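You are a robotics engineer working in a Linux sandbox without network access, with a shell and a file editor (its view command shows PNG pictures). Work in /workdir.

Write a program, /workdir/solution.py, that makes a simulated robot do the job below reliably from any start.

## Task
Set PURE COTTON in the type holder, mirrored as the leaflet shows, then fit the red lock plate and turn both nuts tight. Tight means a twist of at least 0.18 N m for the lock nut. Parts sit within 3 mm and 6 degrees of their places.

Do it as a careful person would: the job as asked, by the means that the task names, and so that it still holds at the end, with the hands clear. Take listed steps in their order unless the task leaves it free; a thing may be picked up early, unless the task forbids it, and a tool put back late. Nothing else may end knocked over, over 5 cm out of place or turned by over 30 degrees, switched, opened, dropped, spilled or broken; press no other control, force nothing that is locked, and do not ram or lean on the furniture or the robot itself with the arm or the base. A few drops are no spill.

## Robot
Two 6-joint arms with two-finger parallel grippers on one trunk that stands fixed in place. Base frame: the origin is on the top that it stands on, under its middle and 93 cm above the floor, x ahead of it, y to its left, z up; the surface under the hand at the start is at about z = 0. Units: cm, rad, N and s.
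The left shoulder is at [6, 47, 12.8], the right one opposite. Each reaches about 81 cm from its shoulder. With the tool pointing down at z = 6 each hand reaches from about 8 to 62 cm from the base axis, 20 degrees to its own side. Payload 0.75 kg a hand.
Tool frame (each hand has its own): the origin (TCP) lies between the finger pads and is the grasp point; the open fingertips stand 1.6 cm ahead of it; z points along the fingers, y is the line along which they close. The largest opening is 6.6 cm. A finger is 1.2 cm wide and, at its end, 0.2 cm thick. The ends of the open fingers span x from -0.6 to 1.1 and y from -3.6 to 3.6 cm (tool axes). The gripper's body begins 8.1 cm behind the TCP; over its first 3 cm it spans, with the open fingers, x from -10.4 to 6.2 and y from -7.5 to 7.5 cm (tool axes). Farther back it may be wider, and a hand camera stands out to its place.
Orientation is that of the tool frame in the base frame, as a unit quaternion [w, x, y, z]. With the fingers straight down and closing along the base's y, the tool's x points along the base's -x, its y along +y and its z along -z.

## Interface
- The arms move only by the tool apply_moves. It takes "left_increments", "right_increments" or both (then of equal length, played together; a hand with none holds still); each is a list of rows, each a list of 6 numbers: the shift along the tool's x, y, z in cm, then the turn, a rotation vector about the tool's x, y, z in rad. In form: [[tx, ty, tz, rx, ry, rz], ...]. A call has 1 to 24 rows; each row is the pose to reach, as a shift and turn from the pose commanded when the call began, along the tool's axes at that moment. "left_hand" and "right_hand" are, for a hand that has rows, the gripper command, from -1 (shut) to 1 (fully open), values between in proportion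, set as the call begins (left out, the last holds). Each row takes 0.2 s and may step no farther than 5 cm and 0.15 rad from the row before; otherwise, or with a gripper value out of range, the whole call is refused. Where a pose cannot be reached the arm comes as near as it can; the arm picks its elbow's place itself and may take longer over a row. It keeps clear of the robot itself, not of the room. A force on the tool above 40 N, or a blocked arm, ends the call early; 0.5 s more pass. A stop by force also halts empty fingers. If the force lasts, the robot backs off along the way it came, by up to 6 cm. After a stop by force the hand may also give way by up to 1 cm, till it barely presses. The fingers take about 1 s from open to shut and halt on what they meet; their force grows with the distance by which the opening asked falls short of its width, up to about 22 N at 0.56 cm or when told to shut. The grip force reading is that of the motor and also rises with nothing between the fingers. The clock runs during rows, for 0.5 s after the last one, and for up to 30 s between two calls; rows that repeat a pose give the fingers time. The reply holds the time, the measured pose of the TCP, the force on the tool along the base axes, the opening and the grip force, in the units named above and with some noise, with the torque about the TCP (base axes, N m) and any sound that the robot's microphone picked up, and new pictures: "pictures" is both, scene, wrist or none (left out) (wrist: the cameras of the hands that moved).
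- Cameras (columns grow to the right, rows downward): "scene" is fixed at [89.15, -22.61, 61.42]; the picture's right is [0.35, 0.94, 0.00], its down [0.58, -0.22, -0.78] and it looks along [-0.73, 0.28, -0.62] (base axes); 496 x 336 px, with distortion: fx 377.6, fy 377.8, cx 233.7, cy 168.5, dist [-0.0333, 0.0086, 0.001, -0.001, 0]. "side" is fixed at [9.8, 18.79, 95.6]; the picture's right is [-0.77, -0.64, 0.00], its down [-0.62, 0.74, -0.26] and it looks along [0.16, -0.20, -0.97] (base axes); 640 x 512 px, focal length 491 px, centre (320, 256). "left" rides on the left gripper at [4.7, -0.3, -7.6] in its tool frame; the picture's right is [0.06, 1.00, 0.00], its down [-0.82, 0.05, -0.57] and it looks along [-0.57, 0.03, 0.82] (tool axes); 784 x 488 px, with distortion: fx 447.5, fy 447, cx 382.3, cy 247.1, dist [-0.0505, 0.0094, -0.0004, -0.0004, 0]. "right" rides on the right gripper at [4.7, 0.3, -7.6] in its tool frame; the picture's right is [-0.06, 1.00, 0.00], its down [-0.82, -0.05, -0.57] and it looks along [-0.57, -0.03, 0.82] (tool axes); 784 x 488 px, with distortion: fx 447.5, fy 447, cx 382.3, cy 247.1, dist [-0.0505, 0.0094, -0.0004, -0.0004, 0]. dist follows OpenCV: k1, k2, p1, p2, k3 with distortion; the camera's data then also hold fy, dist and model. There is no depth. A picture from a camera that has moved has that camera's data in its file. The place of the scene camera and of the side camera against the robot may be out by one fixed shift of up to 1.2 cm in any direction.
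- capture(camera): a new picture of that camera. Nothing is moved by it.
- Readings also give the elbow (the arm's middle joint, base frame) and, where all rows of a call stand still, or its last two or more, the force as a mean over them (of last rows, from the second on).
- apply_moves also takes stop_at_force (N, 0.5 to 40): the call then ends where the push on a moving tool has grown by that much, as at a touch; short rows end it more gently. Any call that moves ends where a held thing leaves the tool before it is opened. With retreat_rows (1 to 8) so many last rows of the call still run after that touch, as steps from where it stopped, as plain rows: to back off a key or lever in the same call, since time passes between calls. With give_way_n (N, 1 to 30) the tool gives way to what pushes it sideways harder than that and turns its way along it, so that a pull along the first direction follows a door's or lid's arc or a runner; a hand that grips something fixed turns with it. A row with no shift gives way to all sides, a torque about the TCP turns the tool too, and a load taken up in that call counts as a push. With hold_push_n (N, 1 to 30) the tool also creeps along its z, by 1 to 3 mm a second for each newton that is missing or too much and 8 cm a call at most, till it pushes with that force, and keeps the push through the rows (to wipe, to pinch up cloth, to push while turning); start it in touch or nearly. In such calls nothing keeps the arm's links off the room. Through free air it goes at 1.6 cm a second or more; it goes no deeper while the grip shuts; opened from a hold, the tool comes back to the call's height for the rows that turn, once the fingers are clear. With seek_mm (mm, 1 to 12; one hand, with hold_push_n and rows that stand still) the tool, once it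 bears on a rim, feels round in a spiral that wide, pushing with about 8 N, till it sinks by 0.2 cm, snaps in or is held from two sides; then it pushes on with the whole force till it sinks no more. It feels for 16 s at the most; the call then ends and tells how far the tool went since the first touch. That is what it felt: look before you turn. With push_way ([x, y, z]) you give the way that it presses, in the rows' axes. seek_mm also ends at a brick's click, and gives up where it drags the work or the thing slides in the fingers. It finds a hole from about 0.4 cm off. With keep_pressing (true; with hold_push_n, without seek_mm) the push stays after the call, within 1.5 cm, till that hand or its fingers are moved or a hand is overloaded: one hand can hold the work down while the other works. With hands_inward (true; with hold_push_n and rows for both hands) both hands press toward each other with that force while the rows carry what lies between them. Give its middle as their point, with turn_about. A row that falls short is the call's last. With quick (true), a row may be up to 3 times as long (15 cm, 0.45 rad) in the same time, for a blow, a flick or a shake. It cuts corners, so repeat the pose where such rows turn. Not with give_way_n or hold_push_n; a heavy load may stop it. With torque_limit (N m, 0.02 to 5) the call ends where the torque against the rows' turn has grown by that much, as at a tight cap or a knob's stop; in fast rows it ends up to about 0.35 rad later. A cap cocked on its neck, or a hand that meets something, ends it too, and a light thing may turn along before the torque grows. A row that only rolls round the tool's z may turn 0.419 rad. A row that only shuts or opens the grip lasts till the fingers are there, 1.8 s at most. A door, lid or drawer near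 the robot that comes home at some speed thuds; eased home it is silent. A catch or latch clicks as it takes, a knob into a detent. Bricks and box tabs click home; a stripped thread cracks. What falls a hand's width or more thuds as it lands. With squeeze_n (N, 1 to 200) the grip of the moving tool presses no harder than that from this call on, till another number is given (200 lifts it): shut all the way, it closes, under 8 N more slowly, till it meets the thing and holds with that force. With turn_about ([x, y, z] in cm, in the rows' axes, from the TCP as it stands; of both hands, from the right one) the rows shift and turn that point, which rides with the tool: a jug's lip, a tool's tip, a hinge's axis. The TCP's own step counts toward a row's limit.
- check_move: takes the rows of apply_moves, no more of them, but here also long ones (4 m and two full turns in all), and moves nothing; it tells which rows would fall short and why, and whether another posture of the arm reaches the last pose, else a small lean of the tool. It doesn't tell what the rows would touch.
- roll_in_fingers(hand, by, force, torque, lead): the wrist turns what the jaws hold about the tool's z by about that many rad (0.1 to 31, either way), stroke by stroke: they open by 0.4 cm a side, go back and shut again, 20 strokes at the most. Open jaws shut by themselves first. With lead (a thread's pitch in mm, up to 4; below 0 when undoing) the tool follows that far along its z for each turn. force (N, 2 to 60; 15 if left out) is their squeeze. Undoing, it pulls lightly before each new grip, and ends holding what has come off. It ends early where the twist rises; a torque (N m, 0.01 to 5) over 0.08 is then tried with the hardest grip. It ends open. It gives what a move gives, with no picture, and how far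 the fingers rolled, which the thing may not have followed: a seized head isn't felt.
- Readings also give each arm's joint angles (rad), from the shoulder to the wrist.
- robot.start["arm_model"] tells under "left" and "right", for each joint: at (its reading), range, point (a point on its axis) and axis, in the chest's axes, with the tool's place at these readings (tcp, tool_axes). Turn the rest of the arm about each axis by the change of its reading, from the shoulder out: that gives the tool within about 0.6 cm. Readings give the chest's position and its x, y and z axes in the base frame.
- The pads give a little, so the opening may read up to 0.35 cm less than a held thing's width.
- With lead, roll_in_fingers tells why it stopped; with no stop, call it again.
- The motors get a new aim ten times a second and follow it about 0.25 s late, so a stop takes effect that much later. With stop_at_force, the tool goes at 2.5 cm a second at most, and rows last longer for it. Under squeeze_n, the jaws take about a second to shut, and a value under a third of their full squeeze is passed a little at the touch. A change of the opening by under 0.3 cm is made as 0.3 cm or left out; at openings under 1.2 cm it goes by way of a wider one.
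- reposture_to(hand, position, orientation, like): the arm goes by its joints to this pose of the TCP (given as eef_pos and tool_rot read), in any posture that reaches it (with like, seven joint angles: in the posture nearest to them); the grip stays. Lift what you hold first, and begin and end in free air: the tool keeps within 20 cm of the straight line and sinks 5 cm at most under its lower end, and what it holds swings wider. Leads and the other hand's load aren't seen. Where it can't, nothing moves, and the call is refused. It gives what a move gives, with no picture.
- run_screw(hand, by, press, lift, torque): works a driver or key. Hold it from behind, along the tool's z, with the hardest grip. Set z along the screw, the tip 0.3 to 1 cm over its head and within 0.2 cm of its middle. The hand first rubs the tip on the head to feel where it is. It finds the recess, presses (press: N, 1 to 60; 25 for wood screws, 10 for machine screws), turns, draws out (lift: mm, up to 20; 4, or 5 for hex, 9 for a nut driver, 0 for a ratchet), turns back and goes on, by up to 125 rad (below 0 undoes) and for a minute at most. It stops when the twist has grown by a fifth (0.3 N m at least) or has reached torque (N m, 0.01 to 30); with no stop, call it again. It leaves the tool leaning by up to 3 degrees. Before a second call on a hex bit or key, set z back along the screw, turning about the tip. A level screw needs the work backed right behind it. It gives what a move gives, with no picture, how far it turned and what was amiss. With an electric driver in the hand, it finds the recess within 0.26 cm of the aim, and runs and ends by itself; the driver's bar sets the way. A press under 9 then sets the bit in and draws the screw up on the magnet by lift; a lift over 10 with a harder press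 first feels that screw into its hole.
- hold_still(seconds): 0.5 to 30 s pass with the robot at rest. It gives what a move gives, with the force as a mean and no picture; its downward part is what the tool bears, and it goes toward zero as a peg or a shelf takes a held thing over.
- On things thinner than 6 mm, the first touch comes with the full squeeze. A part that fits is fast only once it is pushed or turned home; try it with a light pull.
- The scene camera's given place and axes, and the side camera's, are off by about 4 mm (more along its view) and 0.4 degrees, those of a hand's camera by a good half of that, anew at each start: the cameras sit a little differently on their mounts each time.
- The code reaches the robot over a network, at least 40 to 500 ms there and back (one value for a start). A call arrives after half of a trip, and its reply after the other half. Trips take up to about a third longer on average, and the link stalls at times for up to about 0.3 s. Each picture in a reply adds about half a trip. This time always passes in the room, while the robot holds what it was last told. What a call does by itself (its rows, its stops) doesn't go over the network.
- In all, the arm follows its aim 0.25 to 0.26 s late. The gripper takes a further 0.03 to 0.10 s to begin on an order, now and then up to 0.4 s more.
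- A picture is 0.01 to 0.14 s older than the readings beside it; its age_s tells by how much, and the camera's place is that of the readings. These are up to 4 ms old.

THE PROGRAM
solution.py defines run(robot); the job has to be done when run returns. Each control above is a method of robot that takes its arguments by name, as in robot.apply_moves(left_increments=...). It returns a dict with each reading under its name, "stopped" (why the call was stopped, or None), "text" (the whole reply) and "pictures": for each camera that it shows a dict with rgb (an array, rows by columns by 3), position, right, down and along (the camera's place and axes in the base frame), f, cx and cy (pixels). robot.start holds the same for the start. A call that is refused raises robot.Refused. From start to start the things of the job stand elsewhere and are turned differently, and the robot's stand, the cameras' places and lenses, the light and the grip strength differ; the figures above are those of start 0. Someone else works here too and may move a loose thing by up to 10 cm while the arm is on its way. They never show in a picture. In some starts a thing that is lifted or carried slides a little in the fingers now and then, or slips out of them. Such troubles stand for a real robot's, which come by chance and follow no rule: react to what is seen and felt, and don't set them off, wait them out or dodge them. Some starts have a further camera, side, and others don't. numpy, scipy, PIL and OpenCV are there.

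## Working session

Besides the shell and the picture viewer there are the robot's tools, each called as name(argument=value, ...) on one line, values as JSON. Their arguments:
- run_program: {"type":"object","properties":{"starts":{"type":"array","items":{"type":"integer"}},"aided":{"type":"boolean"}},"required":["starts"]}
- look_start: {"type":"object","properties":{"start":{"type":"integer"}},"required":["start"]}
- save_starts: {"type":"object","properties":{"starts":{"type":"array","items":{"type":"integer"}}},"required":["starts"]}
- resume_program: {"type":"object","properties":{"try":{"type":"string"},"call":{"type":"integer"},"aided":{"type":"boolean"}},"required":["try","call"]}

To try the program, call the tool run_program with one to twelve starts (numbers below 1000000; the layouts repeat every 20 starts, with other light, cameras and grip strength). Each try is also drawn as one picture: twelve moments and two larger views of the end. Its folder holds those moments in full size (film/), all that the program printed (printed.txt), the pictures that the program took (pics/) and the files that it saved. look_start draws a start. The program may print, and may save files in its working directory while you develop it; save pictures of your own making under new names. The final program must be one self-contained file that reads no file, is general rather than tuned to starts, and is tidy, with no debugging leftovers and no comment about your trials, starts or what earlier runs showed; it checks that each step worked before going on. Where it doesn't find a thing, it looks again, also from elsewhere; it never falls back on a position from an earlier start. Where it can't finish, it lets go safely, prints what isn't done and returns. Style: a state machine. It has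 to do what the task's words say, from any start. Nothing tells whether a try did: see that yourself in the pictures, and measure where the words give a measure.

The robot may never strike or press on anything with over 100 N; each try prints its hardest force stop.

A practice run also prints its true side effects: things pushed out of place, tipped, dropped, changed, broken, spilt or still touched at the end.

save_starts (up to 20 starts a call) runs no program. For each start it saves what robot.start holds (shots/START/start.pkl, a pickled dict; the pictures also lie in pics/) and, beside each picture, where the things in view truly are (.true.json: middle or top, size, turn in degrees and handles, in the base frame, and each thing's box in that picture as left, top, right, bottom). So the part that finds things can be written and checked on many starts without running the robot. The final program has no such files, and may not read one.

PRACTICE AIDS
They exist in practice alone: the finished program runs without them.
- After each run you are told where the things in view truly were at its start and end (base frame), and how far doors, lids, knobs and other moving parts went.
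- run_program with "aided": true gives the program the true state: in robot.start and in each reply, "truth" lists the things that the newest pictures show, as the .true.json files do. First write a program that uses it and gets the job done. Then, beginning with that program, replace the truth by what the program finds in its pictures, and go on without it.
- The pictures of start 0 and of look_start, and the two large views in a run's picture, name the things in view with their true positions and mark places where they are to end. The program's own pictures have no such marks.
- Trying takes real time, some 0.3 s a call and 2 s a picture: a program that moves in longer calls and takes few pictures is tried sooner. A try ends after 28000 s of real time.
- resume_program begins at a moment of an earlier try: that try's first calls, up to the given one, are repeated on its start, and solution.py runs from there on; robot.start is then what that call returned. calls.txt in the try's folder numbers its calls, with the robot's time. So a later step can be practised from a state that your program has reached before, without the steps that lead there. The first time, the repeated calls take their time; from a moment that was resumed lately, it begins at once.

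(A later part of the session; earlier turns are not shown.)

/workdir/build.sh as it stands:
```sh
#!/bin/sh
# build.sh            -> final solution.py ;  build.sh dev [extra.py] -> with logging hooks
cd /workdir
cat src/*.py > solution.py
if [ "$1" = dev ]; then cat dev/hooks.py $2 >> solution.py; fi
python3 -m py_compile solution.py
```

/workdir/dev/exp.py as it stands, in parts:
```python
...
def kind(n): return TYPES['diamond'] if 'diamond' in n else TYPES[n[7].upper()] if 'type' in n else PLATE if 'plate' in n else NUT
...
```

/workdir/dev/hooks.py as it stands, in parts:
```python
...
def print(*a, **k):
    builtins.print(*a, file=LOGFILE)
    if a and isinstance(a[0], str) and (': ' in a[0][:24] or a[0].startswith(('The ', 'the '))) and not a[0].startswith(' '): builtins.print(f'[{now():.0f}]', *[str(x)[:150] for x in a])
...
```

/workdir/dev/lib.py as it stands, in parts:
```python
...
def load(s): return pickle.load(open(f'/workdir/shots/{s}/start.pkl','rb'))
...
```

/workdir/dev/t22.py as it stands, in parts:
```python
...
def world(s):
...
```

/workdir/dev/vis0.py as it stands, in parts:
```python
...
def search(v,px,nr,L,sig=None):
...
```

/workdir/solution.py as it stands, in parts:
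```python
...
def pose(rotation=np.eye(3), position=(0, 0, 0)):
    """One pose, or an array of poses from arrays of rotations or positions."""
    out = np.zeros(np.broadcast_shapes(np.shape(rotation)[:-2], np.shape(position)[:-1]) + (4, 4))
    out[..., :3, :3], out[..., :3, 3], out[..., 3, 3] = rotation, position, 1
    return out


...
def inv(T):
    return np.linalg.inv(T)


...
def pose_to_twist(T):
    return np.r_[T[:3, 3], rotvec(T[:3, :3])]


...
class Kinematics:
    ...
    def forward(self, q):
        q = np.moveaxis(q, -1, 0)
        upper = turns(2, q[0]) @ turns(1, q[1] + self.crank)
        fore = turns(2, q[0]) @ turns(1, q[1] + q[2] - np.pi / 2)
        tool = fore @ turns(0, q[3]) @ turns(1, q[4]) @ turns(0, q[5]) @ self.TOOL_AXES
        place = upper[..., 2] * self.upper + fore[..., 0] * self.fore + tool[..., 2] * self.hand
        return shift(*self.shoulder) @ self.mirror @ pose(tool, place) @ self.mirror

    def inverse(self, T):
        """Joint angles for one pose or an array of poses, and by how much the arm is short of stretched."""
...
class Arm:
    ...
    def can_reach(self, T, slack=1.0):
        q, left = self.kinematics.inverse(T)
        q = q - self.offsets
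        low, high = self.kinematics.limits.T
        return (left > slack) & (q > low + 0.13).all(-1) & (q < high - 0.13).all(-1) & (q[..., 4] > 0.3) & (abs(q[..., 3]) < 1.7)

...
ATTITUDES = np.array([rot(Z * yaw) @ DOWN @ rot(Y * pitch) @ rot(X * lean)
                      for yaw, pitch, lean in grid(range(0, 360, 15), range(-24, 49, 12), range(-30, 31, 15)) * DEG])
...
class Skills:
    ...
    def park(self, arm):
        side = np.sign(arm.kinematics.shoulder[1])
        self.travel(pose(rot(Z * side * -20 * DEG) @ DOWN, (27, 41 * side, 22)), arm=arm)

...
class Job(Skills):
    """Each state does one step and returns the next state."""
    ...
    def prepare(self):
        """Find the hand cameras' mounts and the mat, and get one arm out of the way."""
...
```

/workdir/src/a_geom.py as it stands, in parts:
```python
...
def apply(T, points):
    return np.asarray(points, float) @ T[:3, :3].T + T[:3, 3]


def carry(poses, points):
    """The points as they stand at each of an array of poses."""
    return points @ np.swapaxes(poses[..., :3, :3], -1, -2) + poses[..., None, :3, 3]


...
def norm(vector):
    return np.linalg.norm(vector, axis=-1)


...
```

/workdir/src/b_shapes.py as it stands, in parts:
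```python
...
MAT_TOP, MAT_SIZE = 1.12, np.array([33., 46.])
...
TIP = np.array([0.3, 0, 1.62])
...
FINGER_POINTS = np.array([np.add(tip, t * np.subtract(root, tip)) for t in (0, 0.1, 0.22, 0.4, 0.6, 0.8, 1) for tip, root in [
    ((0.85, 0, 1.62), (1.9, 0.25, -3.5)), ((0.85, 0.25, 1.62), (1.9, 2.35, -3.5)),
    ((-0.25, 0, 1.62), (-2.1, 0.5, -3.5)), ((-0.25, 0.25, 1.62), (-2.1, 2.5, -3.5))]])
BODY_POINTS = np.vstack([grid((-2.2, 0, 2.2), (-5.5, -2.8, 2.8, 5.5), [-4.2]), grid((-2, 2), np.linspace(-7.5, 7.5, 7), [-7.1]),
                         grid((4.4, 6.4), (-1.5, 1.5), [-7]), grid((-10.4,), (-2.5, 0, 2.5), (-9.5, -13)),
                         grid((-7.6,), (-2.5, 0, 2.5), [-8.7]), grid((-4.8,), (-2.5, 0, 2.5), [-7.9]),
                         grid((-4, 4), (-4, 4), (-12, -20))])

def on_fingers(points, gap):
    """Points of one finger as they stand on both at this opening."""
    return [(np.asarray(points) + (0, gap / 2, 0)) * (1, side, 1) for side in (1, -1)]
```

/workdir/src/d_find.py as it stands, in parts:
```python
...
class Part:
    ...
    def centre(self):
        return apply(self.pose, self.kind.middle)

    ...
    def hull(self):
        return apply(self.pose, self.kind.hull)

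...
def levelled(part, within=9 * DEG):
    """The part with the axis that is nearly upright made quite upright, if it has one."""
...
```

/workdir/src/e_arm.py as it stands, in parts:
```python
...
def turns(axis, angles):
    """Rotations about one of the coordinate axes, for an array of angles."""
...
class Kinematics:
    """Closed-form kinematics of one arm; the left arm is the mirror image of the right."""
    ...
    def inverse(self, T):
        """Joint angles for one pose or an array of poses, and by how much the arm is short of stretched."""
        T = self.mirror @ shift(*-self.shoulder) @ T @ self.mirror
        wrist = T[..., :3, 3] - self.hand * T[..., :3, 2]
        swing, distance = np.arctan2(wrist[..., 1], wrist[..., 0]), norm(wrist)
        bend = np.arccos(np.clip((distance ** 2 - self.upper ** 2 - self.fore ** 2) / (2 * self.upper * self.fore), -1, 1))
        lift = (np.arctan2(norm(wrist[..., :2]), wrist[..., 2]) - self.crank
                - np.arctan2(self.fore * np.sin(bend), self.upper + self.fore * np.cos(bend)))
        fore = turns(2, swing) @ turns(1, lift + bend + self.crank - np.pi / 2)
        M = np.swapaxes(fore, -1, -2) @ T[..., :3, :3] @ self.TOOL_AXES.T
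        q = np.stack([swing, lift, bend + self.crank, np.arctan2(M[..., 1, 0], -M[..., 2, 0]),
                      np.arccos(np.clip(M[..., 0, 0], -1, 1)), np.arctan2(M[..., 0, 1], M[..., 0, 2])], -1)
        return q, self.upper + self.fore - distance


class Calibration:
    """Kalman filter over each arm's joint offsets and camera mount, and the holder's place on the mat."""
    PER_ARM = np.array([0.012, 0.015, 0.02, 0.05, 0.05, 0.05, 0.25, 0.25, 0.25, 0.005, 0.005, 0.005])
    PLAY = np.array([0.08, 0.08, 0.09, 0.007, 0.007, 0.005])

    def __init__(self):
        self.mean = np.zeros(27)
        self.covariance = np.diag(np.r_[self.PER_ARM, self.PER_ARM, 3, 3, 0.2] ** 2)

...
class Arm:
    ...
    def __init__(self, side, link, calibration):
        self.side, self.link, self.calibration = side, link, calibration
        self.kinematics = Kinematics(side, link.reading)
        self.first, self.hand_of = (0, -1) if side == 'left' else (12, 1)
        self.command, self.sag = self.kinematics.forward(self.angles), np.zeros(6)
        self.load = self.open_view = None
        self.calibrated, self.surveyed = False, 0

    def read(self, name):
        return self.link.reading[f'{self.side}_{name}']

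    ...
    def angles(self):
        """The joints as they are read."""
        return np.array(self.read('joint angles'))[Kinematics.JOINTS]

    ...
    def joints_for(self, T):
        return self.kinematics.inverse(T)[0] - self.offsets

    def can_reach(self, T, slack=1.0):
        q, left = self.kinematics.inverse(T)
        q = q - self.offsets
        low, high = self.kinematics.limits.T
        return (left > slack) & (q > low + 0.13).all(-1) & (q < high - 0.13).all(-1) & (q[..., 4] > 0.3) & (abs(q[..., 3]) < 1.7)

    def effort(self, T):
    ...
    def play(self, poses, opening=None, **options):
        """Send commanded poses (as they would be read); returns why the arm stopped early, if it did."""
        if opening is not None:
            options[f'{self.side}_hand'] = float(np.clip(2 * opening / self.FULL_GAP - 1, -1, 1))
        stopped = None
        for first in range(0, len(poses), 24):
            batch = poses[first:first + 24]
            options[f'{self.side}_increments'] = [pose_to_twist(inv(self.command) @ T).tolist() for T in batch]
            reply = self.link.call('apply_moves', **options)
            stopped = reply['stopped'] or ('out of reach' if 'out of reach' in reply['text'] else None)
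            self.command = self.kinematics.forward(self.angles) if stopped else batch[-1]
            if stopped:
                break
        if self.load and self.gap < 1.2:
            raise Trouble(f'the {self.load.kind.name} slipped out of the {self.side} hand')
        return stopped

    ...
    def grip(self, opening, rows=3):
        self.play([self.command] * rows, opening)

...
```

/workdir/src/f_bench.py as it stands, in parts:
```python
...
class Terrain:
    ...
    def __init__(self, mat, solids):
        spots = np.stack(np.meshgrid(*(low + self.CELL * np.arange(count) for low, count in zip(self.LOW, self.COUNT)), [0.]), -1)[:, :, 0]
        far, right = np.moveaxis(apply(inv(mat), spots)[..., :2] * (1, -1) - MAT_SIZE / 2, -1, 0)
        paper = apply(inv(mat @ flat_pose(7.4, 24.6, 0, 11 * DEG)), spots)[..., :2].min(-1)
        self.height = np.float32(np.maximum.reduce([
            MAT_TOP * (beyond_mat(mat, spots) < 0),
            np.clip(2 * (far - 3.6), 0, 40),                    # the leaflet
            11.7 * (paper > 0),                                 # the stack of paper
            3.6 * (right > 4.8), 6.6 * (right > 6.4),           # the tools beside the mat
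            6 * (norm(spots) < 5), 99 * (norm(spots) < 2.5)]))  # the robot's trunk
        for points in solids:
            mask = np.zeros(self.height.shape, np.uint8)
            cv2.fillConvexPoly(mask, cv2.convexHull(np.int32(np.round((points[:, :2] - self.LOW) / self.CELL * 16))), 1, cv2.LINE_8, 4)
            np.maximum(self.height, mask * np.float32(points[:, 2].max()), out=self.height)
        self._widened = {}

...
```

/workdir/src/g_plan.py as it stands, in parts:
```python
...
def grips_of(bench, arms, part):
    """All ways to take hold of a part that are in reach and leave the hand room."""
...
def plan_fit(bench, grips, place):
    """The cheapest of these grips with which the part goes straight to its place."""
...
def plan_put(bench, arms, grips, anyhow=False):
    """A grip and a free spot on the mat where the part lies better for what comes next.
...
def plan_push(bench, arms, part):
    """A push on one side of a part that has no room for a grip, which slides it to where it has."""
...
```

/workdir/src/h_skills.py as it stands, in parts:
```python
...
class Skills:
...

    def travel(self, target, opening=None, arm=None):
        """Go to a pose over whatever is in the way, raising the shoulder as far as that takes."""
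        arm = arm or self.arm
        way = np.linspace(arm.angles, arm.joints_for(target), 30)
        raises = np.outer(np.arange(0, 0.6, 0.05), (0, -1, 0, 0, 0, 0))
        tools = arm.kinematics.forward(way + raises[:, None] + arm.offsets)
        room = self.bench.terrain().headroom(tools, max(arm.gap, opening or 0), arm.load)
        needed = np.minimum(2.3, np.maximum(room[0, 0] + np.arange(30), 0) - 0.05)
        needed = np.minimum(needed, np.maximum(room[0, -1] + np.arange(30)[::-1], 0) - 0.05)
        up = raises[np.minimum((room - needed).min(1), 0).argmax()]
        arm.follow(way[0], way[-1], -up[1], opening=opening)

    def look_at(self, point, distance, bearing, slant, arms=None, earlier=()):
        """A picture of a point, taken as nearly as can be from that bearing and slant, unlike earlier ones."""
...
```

View /workdir/runs/035_start209/film.png

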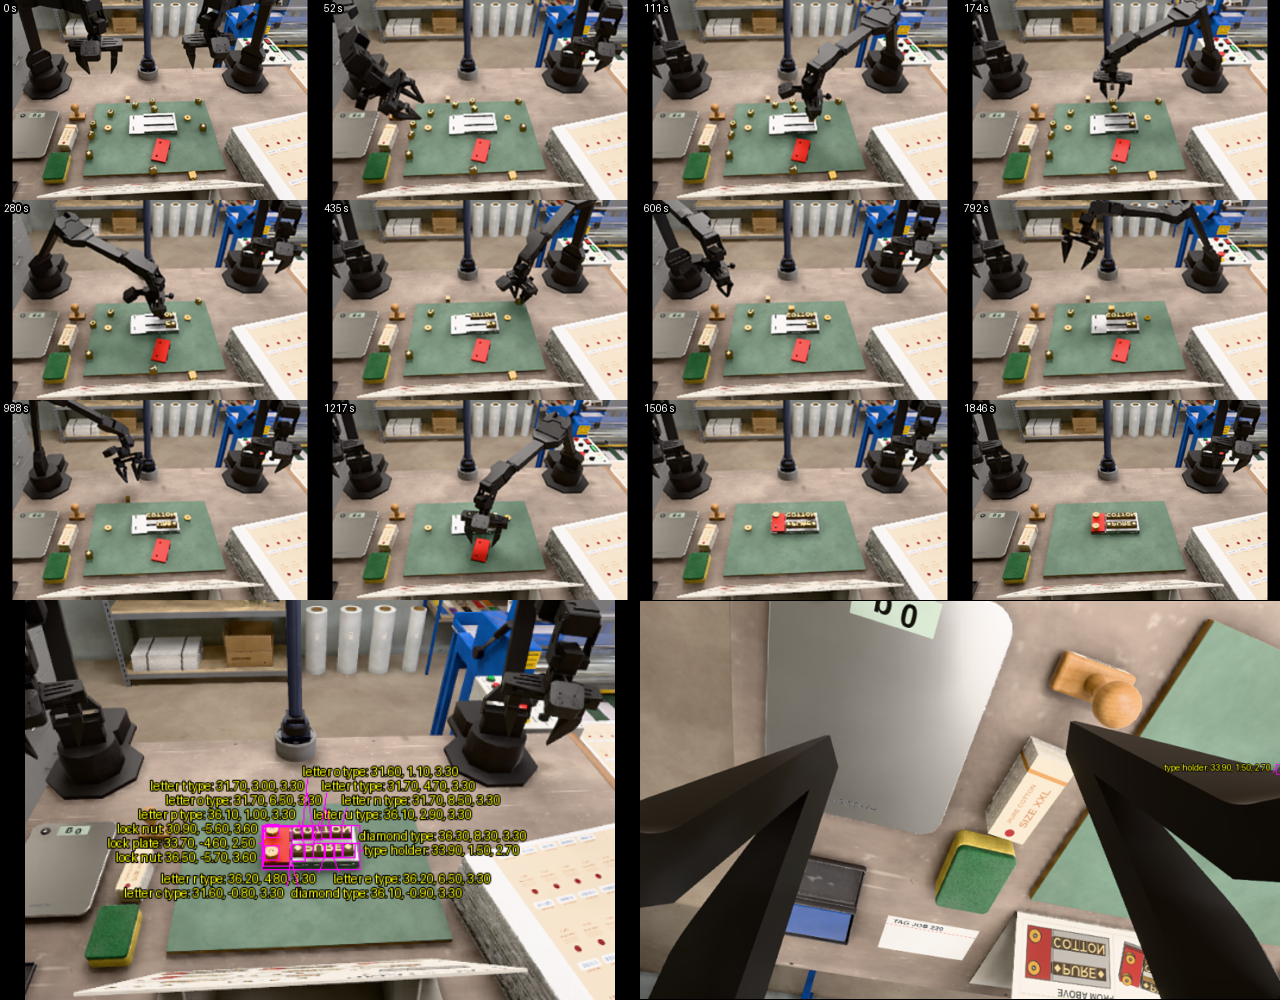

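```bash
cd /workdir; cat > dev/probe2.py <<'E'

import pickle,re
def run(robot):
    job=Job(robot); job.prepare(); job.park(job.arms[0])
    rng=np.random.default_rng(1); out=[]
    for arm in job.arms:
        K=arm.kinematics; n=0
        while n<170:
            T=pose(ATTITUDES[rng.integers(len(ATTITUDES))],(rng.uniform(5,25),rng.uniform(-25,25),rng.choice([rng.uniform(2,10),rng.uniform(8,35)])))
            if not arm.can_reach(T): continue
            q=K.inverse(T)[0]; lo,hi=0.95,2.09
            text=''
            for fine in (0,1):
                qs=np.tile(q,(20,1)); qs[:,0]=np.linspace(lo,hi,20)
                first=q.copy(); first[0]=.9
                Q=np.vstack([np.linspace(arm.joints,first,5)[1:],qs])
                rows=[pose_to_twist(inv(arm.command)@P).tolist() for P in K.forward(Q)]
                try: text=robot.check_move(**{arm.side+'_increments':rows})['text']
                except robot.Refused as e: text='refused '+str(e); break
                m=re.search(r"\(row (\d+): the arm would meet the robot's body",text)
                if not m or int(m.group(1))<6: break
                k=int(m.group(1))-5; lo,hi=qs[k-1,0],qs[k,0]
                if not fine: lo-=.01; hi+=.01
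            out.append((arm.side,q,lo,hi,text)); n+=1
    pickle.dump(out,open('probe.pkl','wb'))
    for o in out[:6]: print(o[2:])
E
cat src/*.py dev/probe2.py > solution.py
```

```text
(no output)
```

run_program(starts=[7], aided=true)

```text
start 7: the program ran to its end; ended at 71 s after 511 calls; force stops 0; side effects: none; picture: runs/037_start7/film.png
truly, at the start (base frame, cm): type holder middle [29.0, -4.4, 2.7], turned -90.0 degrees; diamond type middle [18.1, 0.7, 2.3], turned 166.0 degrees; letter e type middle [30.3, -30.0, 0.8], turned -83.0 degrees; letter r type middle [13.6, 17.1, 0.9], turned 83.0 degrees; letter u type middle [41.0, -19.4, 2.3], turned 55.0 degrees; letter p type middle [19.9, 16.3, 2.3], turned 117.0 degrees; diamond type middle [35.0, -16.7, 2.3], turned 113.0 degrees; letter n type middle [20.6, -15.7, 2.3], turned -108.0 degrees; letter o type middle [40.2, -13.9, 2.3], turned 57.0 degrees; letter t type middle [39.9, -27.3, 2.3], turned 23.0 degrees; letter t type middle [47.9, 12.3, 2.3], turned 34.0 degrees; letter o type middle [18.8, 11.2, 2.3], turned 68.0 degrees; letter c type middle [39.3, 15.1, 2.3], turned -36.0 degrees; lock plate middle [27.8, 12.2, 1.6], turned -175.0 degrees; lock nut middle [37.6, -7.8, 1.8], turned -172.0 degrees; lock nut middle [47.2, -3.4, 1.8], turned -30.0 degrees
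truly, at the end (base frame, cm): type holder middle [29.0, -4.4, 2.7], turned -90.0 degrees; diamond type middle [18.1, 0.7, 2.3], turned 166.0 degrees; letter e type middle [30.3, -30.0, 0.8], turned -83.0 degrees; letter r type middle [13.6, 17.1, 0.9], turned 83.0 degrees; letter u type middle [41.0, -19.4, 2.3], turned 55.0 degrees; letter p type middle [19.9, 16.3, 2.3], turned 117.0 degrees; diamond type middle [35.0, -16.7, 2.3], turned 113.0 degrees; letter n type middle [20.6, -15.7, 2.3], turned -108.0 degrees; letter o type middle [40.2, -13.9, 2.3], turned 57.0 degrees; letter t type middle [39.9, -27.3, 2.3], turned 23.0 degrees; letter t type middle [47.9, 12.3, 2.3], turned 34.0 degrees; letter o type middle [18.8, 11.2, 2.3], turned 68.0 degrees; letter c type middle [39.3, 15.1, 2.3], turned -36.0 degrees; lock plate middle [27.8, 12.2, 1.6], turned -175.0 degrees; lock nut middle [37.6, -7.8, 1.8], turned -172.0 degrees; lock nut middle [47.2, -3.4, 1.8], turned -30.0 degrees
(0.95, 2.09, 'right hand would fall short: row 17, 18, 19, 20, 21, 22, 23, 24 (row 17: joint 6 at its end (1 is at the shoulder); short by 0.6 cm and 1.344 rad; another posture of the arm reaches the last pose)')
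(np.float64(1.2947368421052632), np.float64(1.2989473684210526), "right hand would fall short: row 19, 20, 21, 22, 23, 24 (row 19: the arm would meet the robot's body; short by 0.4 cm and 0.017 rad; no clear posture reaches the last pose from here; it does with the tool turned by [0.14, -0.506, -0.07] rad about the base axes)")
(0.95, 2.09, 'every row is in reach')
(np.float64(1.6894736842105262), np.float64(1.6936842105263157), "right hand would fall short: row 13, 14, 15, 16, 17, 18, 19, 20, 21, 22, 23, 24 (row 13: the arm would meet the robot's body; short by 0.4 cm and 0.0 rad; no clear posture reaches the last pose from here)")
(0.95, 2.09, 'every row is in reach')
(np.float64(1.5989473684210525), np.float64(1.603157894736842), "right hand would fall short: row 20, 21, 22, 23, 24 (row 20: the arm would meet the robot's body; short by 0.4 cm and 0.0 rad; no clear posture reaches the last pose from here; it does with the tool turned by [-0.087, 0.209, 0.122] rad about the base axes)")
```

```bash
cd /workdir; ./build.sh; ls runs | tail -2
```

```text
036_start207
037_start7
```

```bash
cd /workdir/dev; cat > t59.py <<'E'
from lib import *
import re
st=load(7); K={s:Kinematics(s,st) for s in('left','right')}
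O=pickle.load(open('/workdir/runs/037_start7/probe.pkl','rb'))
hits=[(s,np.r_[(lo+hi)/2,q[1:]]) for s,q,lo,hi,t in O if hi-lo<.01 and "robot's body" in t]
free=[(s,q) for s,q,lo,hi,t in O if t=='every row is in reach']
print(len(O),len(hits),len(free), K['left'].upper,K['left'].fore,K['left'].hand)
def skel(s,q):
    k=K[s]; T=k.forward(q); wrist=T[:3,3]-k.hand*T[:3,2]
    up=(turns(2,q[0])@turns(1,q[1]+k.crank))[:,2]*k.upper; elbow=k.shoulder+k.mirror[:3,:3]@up
    return T,elbow,wrist
if __name__=='__main__':
  rows=[]
  for s,q in hits:
    T,e,w=skel(s,q); P=np.vstack([np.linspace(e,w,20),np.linspace(w,T[:3,3],20)]); B=apply(T,BODY_POINTS)
    i=norm(P[:,:2]).argmin(); j=norm(B[:,:2]).argmin()
    rows.append((P[i,2],s,q[0],i,P[i],B[j]))
  for r in sorted(rows,key=lambda r:r[0])[::2]: print(r[1][0],'%.2f'%r[2],r[3],r[4],r[5])
E
python3 t59.py
```

```text
340 167 90 30.587765528066935 29.99621642807639 19.971965351462032
l 1.46 39 [8.11 1.7  2.99] [ 3.93 -2.1   7.55]
l 1.33 38 [ 8.26 -5.33  3.03] [3.81 1.48 8.56]
l 1.40 39 [ 7.49 -5.21  3.27] [ 3.46 -2.98 11.69]
r 1.31 39 [7.03 3.76 4.43] [ 6.45 -0.66 10.16]
r 1.46 39 [6.9  1.19 5.31] [ 2.69  1.63 11.21]
l 1.40 35 [7.71 5.48 5.79] [ 2.22 -0.11  8.49]
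r 1.34 39 [ 6.31 -2.67  6.03] [ 4.38  2.74 10.48]
l 1.28 39 [5.97 0.7  6.33] [ 5.67  2.43 15.77]
l 1.51 39 [1.23 6.51 6.7 ] [-0.55  3.67 15.7 ]
r 1.44 39 [7.24 0.42 6.81] [ 1.17 -2.16 15.  ]
l 1.51 39 [4.93 3.11 7.19] [ 2.1   0.95 17.09]
r 1.36 39 [ 4.62 -3.49  7.32] [ 1.86 -3.16 14.03]
r 1.40 39 [1.1  6.84 8.44] [ 3.22  2.36 13.74]
l 1.47 39 [ 2.28 -2.85  8.82] [ 2.29 -1.01 18.25]
r 1.43 34 [3.88 8.43 8.95] [1.76 3.05 7.28]
r 1.41 33 [5.73 7.74 9.14] [ 0.54  2.27 11.16]
r 1.35 39 [4.92 4.48 9.38] [ 3.04  1.32 19.23]
l 1.52 39 [ 2.13 -2.26  9.45] [ 0.55  0.7  18.45]
r 1.37 39 [4.91 1.42 9.68] [ 2.27  0.04 15.93]
l 1.37 39 [ 5.83 -0.39  9.84] [ 4.12  1.42 19.11]
r 1.61 39 [ 6.21 -1.94  9.92] [-1.07 -0.32 19.09]
r 1.49 34 [ 1.47 -8.04 10.33] [ 0.08 -1.72 12.41]
l 1.39 39 [ 5.54 -1.16 10.46] [ 2.74  1.05 19.37]
l 1.67 33 [ 4.63  3.04 10.61] [-0.84  1.13 16.17]
l 1.44 35 [ 4.91  5.33 11.11] [ 0.53  1.48 15.24]
r 1.41 36 [ 6.26  3.57 11.52] [ 0.48 -1.47 15.65]
r 1.49 35 [ 4.93 -3.4  12.37] [ 0.77 -0.96 16.14]
l 1.38 39 [ 2.35  0.67 12.77] [ 2.59 -1.07 22.21]
l 1.52 36 [ 4.64  3.81 12.96] [-0.8   1.1  17.54]
r 1.47 29 [10.58 -0.04 15.27] [ 0.18  0.17 14.29]
r 1.40 39 [ 2.35  2.87 15.74] [ 0.64  0.75 22.47]
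r 1.76 39 [-2.3  -4.28 16.32] [-0.69 -2.08 23.05]
r 1.78 39 [-2.34 -4.48 17.97] [-0.09 -1.23 26.7 ]
r 1.58 32 [ 4.17 -1.34 19.17] [ 0.79 -0.46 15.94]
l 1.70 25 [ 2.66  2.79 19.28] [ 1.21 -0.68 11.1 ]
l 1.73 19 [-0.79  3.29 19.91] [-2.75 -0.75 16.48]
l 1.64 15 [ 2.98  0.29 20.3 ] [-1.46 -3.11 14.52]
l 1.61 15 [ 4.14 -0.18 20.38] [ 0.33 -1.93 19.54]
r 1.65 19 [ 2.6  -3.08 20.64] [ 1.24 -1.9  11.04]
l 1.61 39 [-1.83  2.9  20.69] [ 0.47  0.03 30.55]
l 1.56 16 [ 6.57  0.69 20.78] [ 2.07 -1.18  4.6 ]
r 1.56 19 [ 6.55 -2.04 21.45] [1.22 1.98 8.54]
l 1.62 25 [ 1.13  6.69 21.98] [-0.81 -0.06 15.3 ]
r 1.61 18 [ 4.18  0.65 22.22] [ 2.62 -0.6   9.16]
l 1.52 17 [ 8.6   0.16 22.33] [ 2.45 -1.04 10.05]
r 1.69 19 [ 0.68 -2.98 22.4 ] [ 0.97  1.35 10.39]
l 1.57 16 [ 5.98 -0.65 22.65] [0.73 1.28 8.97]
r 1.65 14 [ 2.14  0.29 22.96] [-1.25  4.33 17.46]
l 1.53 15 [ 7.78  0.93 23.23] [ 0.89 -2.62  7.99]
l 1.53 19 [ 8.03 -0.37 23.43] [ 1.05 -0.93 13.04]
r 1.67 19 [ 1.79 -2.38 23.66] [ 0.46  1.52 11.58]
l 1.51 15 [ 8.96  0.74 23.95] [ 1.28 -1.64  9.69]
r 1.66 14 [ 1.77  0.   24.19] [-0.14  2.21 21.33]
l 1.67 12 [ 1.42  0.55 24.5 ] [ 1.89 -6.69  9.9 ]
r 1.67 19 [ 1.53 -0.11 24.9 ] [-2.47 -1.78 12.89]
r 1.52 22 [ 7.31 -7.27 25.11] [ 1.   -0.02 18.82]
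r 1.67 12 [ 1.35 -0.3  25.17] [-0.61  2.5  12.6 ]
r 1.55 18 [ 7.23  0.5  25.51] [ 1.1   0.7  11.33]
r 1.65 17 [ 2.4  -0.45 25.58] [-1.77 -1.55 24.34]
r 1.68 13 [ 0.88  0.34 25.87] [ 1.08  3.42 18.02]
l 1.55 19 [ 6.76  3.86 26.43] [-0.6   0.24 16.64]
l 1.65 19 [ 2.39  0.36 26.61] [-0.2  -0.61 17.24]
l 1.58 15 [ 5.38 -0.5  26.83] [-0.93 -1.3  13.62]
r 1.83 19 [-4.52 -6.98 26.97] [-0.21 -0.31 14.29]
r 1.62 14 [ 3.55  0.15 27.1 ] [ 1.69  0.34 13.19]
r 1.64 19 [ 2.94 -5.12 27.27] [-2.12 -2.71 13.33]
r 1.76 19 [-2.12 -3.48 27.82] [ 0.85 -0.73 13.35]
l 1.69 15 [ 0.52  0.01 27.88] [ 1.82 -0.48 14.26]
r 1.66 19 [ 2.24 -3.13 28.02] [ 0.63  0.39 14.  ]
r 1.62 14 [ 3.74  0.26 28.36] [-0.84  1.04 15.18]
l 1.98 39 [-4.84  5.86 29.03] [-2.28  1.1  38.05]
r 1.70 17 [-0.01 -0.61 29.56] [ 0.48  0.94 15.02]
l 1.64 19 [ 3.02  6.23 30.54] [-0.43 -0.72 17.67]
l 1.73 16 [-1.77 -0.09 32.12] [-2.54 -0.26 28.42]
r 1.59 19 [ 5.03 -1.69 33.42] [-0.56  0.57 19.95]
l 1.83 38 [-7.92  4.45 34.04] [-0.38  2.67 40.11]
r 1.70 16 [-0.15  0.5  34.66] [ 0.27 -0.07 33.09]
l 1.66 35 [-0.98  4.03 35.43] [-0.63 -0.01 51.71]
r 1.61 29 [ 1.53  1.03 35.82] [ 0.47  0.26 28.69]
l 1.67 19 [ 1.14  0.22 36.46] [ 0.72 -0.94 19.8 ]
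r 1.82 26 [-1.4   2.83 38.6 ] [-2.23  0.33 33.32]
r 1.76 29 [ 0.11 -0.83 40.11] [-0.46  0.61 36.47]
l 1.68 18 [ 0.86 -0.54 41.92] [-0.58 -0.88 28.41]
r 1.91 19 [ -7.04 -10.04  52.98] [-4.4   0.32 42.51]
```

```bash
cd /workdir/dev; cat > t60.py <<'E'
from t59 import *
from scipy.optimize import minimize
F=np.vstack(on_fingers(FINGER_POINTS,6.6))
def pts(s,q):
    T,e,w=skel(s,q); return apply(T,np.vstack([BODY_POINTS,F])),np.linspace(e,w,12)
H=[pts(s,q) for s,q in hits]; HB=np.array([h[0] for h in H]); HF=np.array([h[1] for h in H])
def dist(P,a,s): return norm(np.stack([(P[...,0]-a+s*P[...,2])/np.hypot(1,s),P[...,1]],-1))
def clear(p,B,F): return np.minimum(dist(B,p[0],p[1]).min(-1)-p[2],dist(F,p[0],p[1]).min(-1)-p[3])
best=min((minimize(lambda p:np.abs(clear(p,HB,HF)).mean(),[a,s,4,7],method='Nelder-Mead') for a in(0,2) for s in(0,.1,.3)),key=lambda r:r.fun); p=best.x
c=clear(p,HB,HF); print(p,best.fun,np.percentile(c,[0,5,25,50,75,95,100]))
for i in np.argsort(-c)[:12]:
    d=dist(HB[i],*p[:2]); f=dist(HF[i],*p[:2]); print(hits[i][0],hits[i][1],'%.1f'%c[i],HB[i][d.argmin()],d.argmin(),HF[i][f.argmin()],f.argmin())
for i in np.argsort(c)[:6]:
    d=dist(HB[i],*p[:2]); f=dist(HF[i],*p[:2]); print(hits[i][0],hits[i][1],'%.1f'%c[i],HB[i][d.argmin()],d.argmin(),HF[i][f.argmin()],f.argmin())
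for a,s in((0,0),(0,.1),(0,.15),(0,.2),(1,.2),(2,.2),(2,.25)):
    db=dist(HB,a,s).min(-1); df=dist(HF,a,s).min(-1)
    print(a,s,[ (rf,round(db[df>rf].max(),1)) for rf in(5,6,7,8,9)], 'median',np.median(db[df>8]))
E
python3 t60.py
```

```text
340 167 90 30.587765528066935 29.99621642807639 19.971965351462032
[3.36 0.37 2.17 6.59] 0.4832732519208646 [-2.1  -1.2  -0.33 -0.    0.37  1.    2.86]
right [1.4  0.18 2.38 1.57 0.63 0.84] 2.9 [ 2.19 -5.03  2.55] 51 [ 10.86 -19.64  16.37] 11
left [1.24 0.44 1.87 0.83 1.22 0.27] 2.1 [3.77 3.89 4.17] 89 [19.21  9.01 17.26] 11
left [1.28 0.25 2.26 1.45 0.86 1.23] 1.9 [3.79 3.82 3.16] 79 [14.86 17.46 16.23] 11
left [ 1.53  0.43  1.76  0.07  1.75 -0.53] 1.3 [1.92 2.86 9.35] 33 [ 7.64  4.63 20.35] 11
right [1.36 0.37 1.7  0.61 1.18 2.42] 1.2 [ 0.88 -3.38  7.74] 78 [15.1  -5.22 24.24] 11
left [ 1.61  0.79  1.19 -0.52  1.97 -0.17] 1.2 [ 0.33 -1.93 19.54] 47 [ 4.11 -0.97 20.04] 9
right [1.43 0.73 1.26 0.88 1.11 0.83] 1.1 [1.76 3.05 7.28] 8 [12.81 -0.63 21.44] 9
right [ 1.69  0.34  1.89 -0.69  0.98  0.73] 1.0 [ 2.13 -2.98  6.55] 18 [ 1.45 -7.99 20.71] 11
right [ 1.6   0.65  1.24 -0.25  1.35  0.41] 1.0 [2.62 2.63 7.14] 11 [ 4.54  1.75 24.65] 10
left [ 1.66  0.3   0.89  0.21  1.88 -1.17] 1.0 [-9.79  1.85 42.77] 32 [ 2.2   4.81 50.85] 11
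left [1.57 0.65 1.28 0.05 0.88 2.11] 0.8 [ 3.29 -1.09  8.17] 18 [ 6.19 -1.36 23.6 ] 10
right [1.4  0.99 0.67 0.81 1.81 1.46] 0.8 [0.36 2.9  9.62] 87 [13.61 -2.97 22.65] 6
left [ 1.73  0.49  1.67 -0.14  1.63  2.11] -2.1 [-2.75 -0.75 16.48] 47 [-0.79  3.29 19.91] 11
left [ 1.85  0.39  1.61 -0.8   1.69 -1.36] -2.1 [-4.14 -0.4  27.53] 49 [-6.38  4.53 25.88] 11
left [ 1.76  0.41  1.61 -0.66  1.38 -1.43] -1.9 [-1.36  1.07 15.45] 44 [-2.52  3.42 24.87] 11
right [ 1.67  0.7   1.36 -0.72  1.74 -0.37] -1.8 [ 2.91 -0.3   8.8 ] 44 [ 1.29  0.82 19.01] 10
left [1.62 0.28 1.76 0.59 1.25 0.04] -1.5 [-2.91 -0.66 16.52] 36 [ 3.88  6.18 26.43] 11
left [ 1.66  0.72  1.32 -0.75  0.88 -0.84] -1.3 [-2.4 -1.4 14.5] 43 [ 1.64 -1.35 19.17] 10
0 0 [(5, np.float64(5.5)), (6, np.float64(5.5)), (7, np.float64(5.5)), (8, np.float64(5.5)), (9, np.float64(5.5))] median 1.95579746628612
0 0.1 [(5, np.float64(5.6)), (6, np.float64(5.6)), (7, np.float64(5.6)), (8, np.float64(5.6)), (9, np.float64(5.6))] median 2.132348976987441
0 0.15 [(5, np.float64(7.1)), (6, np.float64(5.7)), (7, np.float64(5.7)), (8, np.float64(5.7)), (9, np.float64(5.7))] median 2.576024573776049
0 0.2 [(5, np.float64(7.1)), (6, np.float64(7.1)), (7, np.float64(5.7)), (8, np.float64(5.7)), (9, np.float64(5.7))] median 3.0216016228016236
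1 0.2 [(5, np.float64(7.1)), (6, np.float64(5.3)), (7, np.float64(5.3)), (8, np.float64(5.3)), (9, np.float64(5.3))] median 2.2972457363165972
2 0.2 [(5, np.float64(5.1)), (6, np.float64(5.1)), (7, np.float64(5.1)), (8, np.float64(5.1)), (9, np.float64(5.1))] median 1.7227803498919383
2 0.25 [(5, np.float64(7.1)), (6, np.float64(5.1)), (7, np.float64(5.1)), (8, np.float64(5.1)), (9, np.float64(5.1))] median 2.050703375129438
```

```bash
cd /workdir/dev; grep -l "grips_of\|plan_for\|plan_put" *.py; ls -t t*.py | head -20
```

```text
flipnut.py
t22.py
t60.py
t59.py
t58.py
t57.py
t56.py
t55.py
t54.py
t53.py
t52.py
t51.py
t50.py
t71.py
t70.py
t66.py
t65.py
t64.py
t63.py
t62.py
t61.py
t49.py
```

```bash
cd /workdir/dev; cat t22.py; grep -l "plan_push\|choose_part" *.py; head -30 t71.py
```

```text
from exp import *
# offline planner test on true layouts
def world(s):
    st=load(s); robot=type('R',(),{'start':st}); j=Job(robot); T=truth(s)
    m=find_mat([View(p) for p in st['pictures'].values()]); m=shift(32.3,-4.3,0) if m[0,3]<35 else shift(37.5,.5,0)
    j.bench=b=Bench(m,j.calibration); h=T[0]; j.calibration.put_holder(flat_pose(*h['centre'][:2],0,h['yaw']*DEG),.1); b.holder_known=True
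    for t in T[1:]:
        k=kind(t['name']); c=np.array(t['centre']); R=rot(Z*t['yaw']*DEG)
        if t['tilt']>3:
            out=unit(np.array([beyond_mat(m,c+d*.1)-beyond_mat(m,c) for d in(X,Y)]+[0]))
            opts=[R@rot(ax*sg*t['tilt']*DEG) for ax in(X,Y) for sg in(1,-1)]; R=max(opts,key=lambda r:r[:,2]@out)
        else: c[2]=MAT_TOP+k.middle[2]
        b.parts.append(Part(k,pose(R,c)@shift(*-k.middle)))
    return j
if __name__=='__main__':
  for s in range(20):
    j=world(s); b=j.bench; out=[]; t0=time.time()
    for place in b.places:
        p=next(p for p in b.parts if p.kind is place.kind); txt=p.kind.name[:1] if p.kind not in(NUT,PLATE) else p.kind.name[5:]
        for step in range(4):
            g=grips_of(b,j.arms,p); plan=plan_fit(b,g,place)
            if plan: txt+=f":{plan.grip.arm.side[0]}{angle_between((p.pose@plan.grip.tool)[:3,2],-Z)/DEG:.0f}"; break
            plan=plan_put(b,j.arms,g)
            if not plan: txt+=f':FAIL({len(g)})'; break
            txt+=f":put{plan.grip.arm.side[0]}{angle_between((p.pose@plan.grip.tool)[:3,2],-Z)/DEG:.0f}/{angle_between((plan.spot@inv(plan.grip.hold))[:3,2],-Z)/DEG:.0f}"
            p.pose=plan.spot; levelled(p,.7); p.pose[2,3]+=MAT_TOP-p.hull[:,2].min()
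        b.parts.remove(p); place.filled=True; out.append(txt)
    print(s,'%.0fs'%(time.time()-t0),' '.join(out))
flipnut.py
from exp import *
import glob
KINDS={**TYPES,'lock plate':PLATE,'lock nut':NUT}
out=[]
for run in sorted(glob.glob('/workdir/runs/02[3-5]*')):
    run=run.split('/')[-1]; D=rundata(run); rows=[]
    for i,d in enumerate(D):
        if 'seen_holder' not in d or not d['places'][12][2]: continue
        if d['state'] not in ('release','set_part','check_holder','reach_nut'): continue
        v=mkview(d); H=d['seen_holder']
        cover=[Body(KINDS[n].shape,H@T) for n,T,f in d['places'][12:] if f]
        if 'seen_load' in d: cover.append(Body(NUT.shape,inv(d['mount'])@d['seen_load'],held=True))
        B=[Body(HOLDER,H)]+[Body(KINDS[n].shape,H@T,(0.06, 0.04, 0.02, 0.003, 0.003, 0.025)) for n,T,f in d['places'][:12] if f]
        cam,_=fit(v,B,(3,2,2),cover,np.diag([.3]*3+[.03]*3)**2)
        if sum(b.count for b in B)<150: continue
        v.pose=cam
        b=Body(PLATE.shape,H@d['places'][12][1],(.3,.3,.3,.003,.003,.02)); fit(v,[b],(5,3,2,2),cover[1:]+B)
        if b.score<.7 or b.error[2]>.08: continue
        o=offset_from(H,d['places'][12][1],b.pose); c=(inv(H)@cam)[:3,3]
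        rows.append(np.r_[o[:3],c])
    rows=np.array(rows)
    if len(rows): print(run,len(rows),rows.mean(0),rows[:,:3].std(0)); out.append(rows)
A=np.vstack([r-np.r_[r[:,:2].mean(0),0,r[:,3:5].mean(0),0] for r in out])
print('y slope',np.polyfit(A[:,4]/A[:,5],A[:,1],1),'x slope',np.polyfit(A[:,3]/A[:,5],A[:,0],1),'z',A[:,2].mean(), np.polyfit(A[:,5],A[:,2],1))
```

```bash
cd /workdir; python3 dev/t22.py > /tmp/t22_before.txt 2>&1 || (cd dev; python3 t22.py > /tmp/t22_before.txt 2>&1); python3 - <<'E'
import re
def sub(p,a,b):
    s=open(p).read(); assert s.count(a)==1,(p,a,s.count(a)); open(p,'w').write(s.replace(a,b))
sub('src/b_shapes.py','''

def on_fingers(''','''

def from_trunk(points):
    """How far points are from the middle of the trunk, a pole that leans back, or from the space behind it."""
    x, y, z = np.moveaxis(points, -1, 0)
    return np.hypot(np.maximum(0.94 * x + 0.35 * z - 3.15, 0), y)


def on_fingers(''')
sub('src/e_arm.py','''        return q, self.upper + self.fore - distance

''','''        return q, self.upper + self.fore - distance

    def trunk_room(self, q):
        """How much room the hand and the forearm leave the trunk at these joint angles."""
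        tool, upper = self.forward(q), turns(2, q[..., 0]) @ turns(1, q[..., 1] + self.crank)
        elbow = self.shoulder + upper[..., 2] @ self.mirror[:3, :3] * self.upper
        forearm = np.linspace(tool[..., :3, 3] - self.hand * tool[..., :3, 2], elbow, 8)
        hand = carry(tool, np.vstack([BODY_POINTS, *on_fingers([TIP], 6.6)]))
        return np.minimum(from_trunk(hand).min(-1) - 2.7, from_trunk(forearm).min(0) - 6.6)

''')
sub('src/e_arm.py','''        return (left > slack) & (q > low + 0.13).all(-1) & (q < high - 0.13).all(-1) & (q[..., 4] > 0.3) & (abs(q[..., 3]) < 1.7)
''','''        free = (q > low + 0.13).all(-1) & (q < high - 0.13).all(-1) & (q[..., 4] > 0.3) & (abs(q[..., 3]) < 1.7)
        return free & (left > slack) & (self.kinematics.trunk_room(q) > self.trunk_margin)
''')
sub('src/e_arm.py','''        self.calibrated, self.surveyed = False, 0
''','''        self.calibrated, self.surveyed, self.trunk_margin = False, 0, 2.5
''')
sub('src/e_arm.py','''            stopped = reply['stopped'] or ('out of reach' if 'out of reach' in reply['text'] else None)
''','''            stopped = reply['stopped'] or ('out of reach' if 'out of reach' in reply['text'] else None)
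            self.trunk_margin += bool(stopped) and self.kinematics.trunk_room(self.angles) < self.trunk_margin
''')
sub('src/f_bench.py','''            6 * (norm(spots) < 5), 99 * (norm(spots) < 2.5)]))  # the robot's trunk''','''            6 * (norm(spots) < 5)]))                            # the foot of the robot's trunk''')
sub('src/h_skills.py','''    def travel(self, target, opening=None, arm=None):
        """Go to a pose over whatever is in the way, raising the shoulder as far as that takes."""
        arm = arm or self.arm
        way = np.linspace(arm.angles, arm.joints_for(target), 30)
''','''    def travel(self, target, opening=None, arm=None):
        """Go to a pose; where the direct way comes near to the trunk, swing away from that first."""
        arm = arm or self.arm
        ends = np.array([arm.angles, arm.joints_for(target)])
        if arm.kinematics.trunk_room(np.linspace(*ends, 30)).min() < arm.trunk_margin - 0.5:
            for joints in ends:
                self.go_over(arm, np.r_[min(joints[0], 1.15), joints[1] - 0.15, joints[2:]], opening)
        self.go_over(arm, ends[1], opening)

    def go_over(self, arm, joints, opening):
        """Take the joints to these angles, with the shoulder raised as far as the things in the way ask for."""
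        way = np.linspace(arm.angles, joints, 30)
''')
E
cd dev; cat > t72.py <<'E'
from t59 import *
r=np.array([K[s].trunk_room(q) for s,q in hits]); print(np.percentile(r,[0,5,25,50,75,95,100]))
print(K['right'].trunk_room(np.array([1.674,.84,.812,-.639,1.243,1.098])))
print(K['right'].trunk_room(np.array([q for s,q in hits])).shape)
E
python3 t72.py; python3 t22.py > /tmp/t22_after.txt 2>&1; diff <(cut -d' ' -f1,3- /tmp/t22_before.txt) <(cut -d' ' -f1,3- /tmp/t22_after.txt); cut -d' ' -f2 /tmp/t22_before.txt | tr '\n' ' '; echo;  cut -d' ' -f2 /tmp/t22_after.txt | tr '\n' ' '
```

```text
340 167 90 30.587765528066935 29.99621642807639 19.971965351462032
[-2.09 -1.54 -0.76 -0.36  0.16  0.66  2.77]
0.6329894171810464
(167,)
7c7
<  File "<string>", line 1715, in __init__
---
>  File "<string>", line 1739, in __init__
(most       type 
(most       type 
```

```bash
cd /workdir/dev; cat /tmp/t22_before.txt | tail -3; sed -i "s/robot=type('R',(),{'start':st})/robot=type('R',(),{'start':st,'Refused':OSError})/" t22.py; cat > t73.py <<'E'
import sys
from t22 import *
import exp
# plans on true layouts, with and without the trunk margin; lying parts in any turn
def chain(j,p,place):
    b=j.bench; txt=''
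    for step in range(4):
        g=grips_of(b,j.arms,p); plan=plan_fit(b,g,place)
        if plan: return txt+'ok'
        plan=plan_put(b,j.arms,g)
        if not plan: return txt+f'FAIL({len(g)})'+('push' if plan_push(b,j.arms,p) else '')
        txt+=plan.grip.arm.side[0]
        p.pose=plan.spot; levelled(p,.7); p.pose[2,3]+=MAT_TOP-p.hull[:,2].min()
    return txt+'LOOP'
for s in range(20):
    out=[]
    for m in (-99,2.5):
        j=world(s); b=j.bench; o=[]
        for a in j.arms: a.trunk_margin=m
        for place in b.places:
            p=next(p for p in b.parts if p.kind is place.kind); c=p.centre.copy()
            if c[0]<21 or not p.upright: o.append(f'{p.kind.name[:2]}({c[0]:.0f},{c[1]:.0f}):'+chain(j,p,place))
            b.parts.remove(p); place.filled=True
        out.append(o)
    print(s,' '.join(a if a==b_ else a+'=>'+b_.split(':')[1] for a,b_ in zip(*out)),flush=True)
E
time python3 t73.py
```

```text
                                                   ~~~^^^^^^^
  File "<string>", line 1715, in __init__
AttributeError: type object 'R' has no attribute 'Refused'
0 di(20,21):lok R(52,9):llok C(18,-1):ok
1 R(18,5):rok
2 
3 T(18,-21):rok T(18,24):lok lo(20,6):rok
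4 E(24,-26):rrok lo(20,22):lok
5 N(16,-25):ok O(14,6):lok T(18,-16):ok T(18,0):ok
6 P(56,-6):rlok N(18,-17):rok
7 di(18,1):ok E(30,-30):rlok R(14,17):lok P(20,16):ok N(21,-16):ok O(19,11):ok
8 R(18,-1):ok U(13,-12):lok=>rok di(13,-24):rok O(29,-30):rlok C(13,-5):lok=>llok lo(20,-12):ok
9 R(56,12):llok P(19,-9):lok
10 di(17,7):ok T(18,14):ok
11 U(33,-25):rlok N(42,-25):rrok
12 O(19,13):lok
13 di(18,12):ok R(20,-22):ok di(32,-30):rlok T(20,-26):ok
14 di(19,21):lok R(30,26):lok N(41,-25):rrok
15 E(17,-24):ok T(16,14):ok O(16,8):ok C(14,-12):lok=>rok
16 N(19,-17):rok
17 U(33,-25):rlok P(26,26):lok T(39,-25):rlok
18 R(19,19):lok P(19,-1):rok
19 U(20,-9):ok P(20,8):ok O(13,4):rrok T(16,15):ok O(20,-16):ok C(20,3):ok
real	0m58.065s
user	0m55.241s
sys	0m3.124s
```

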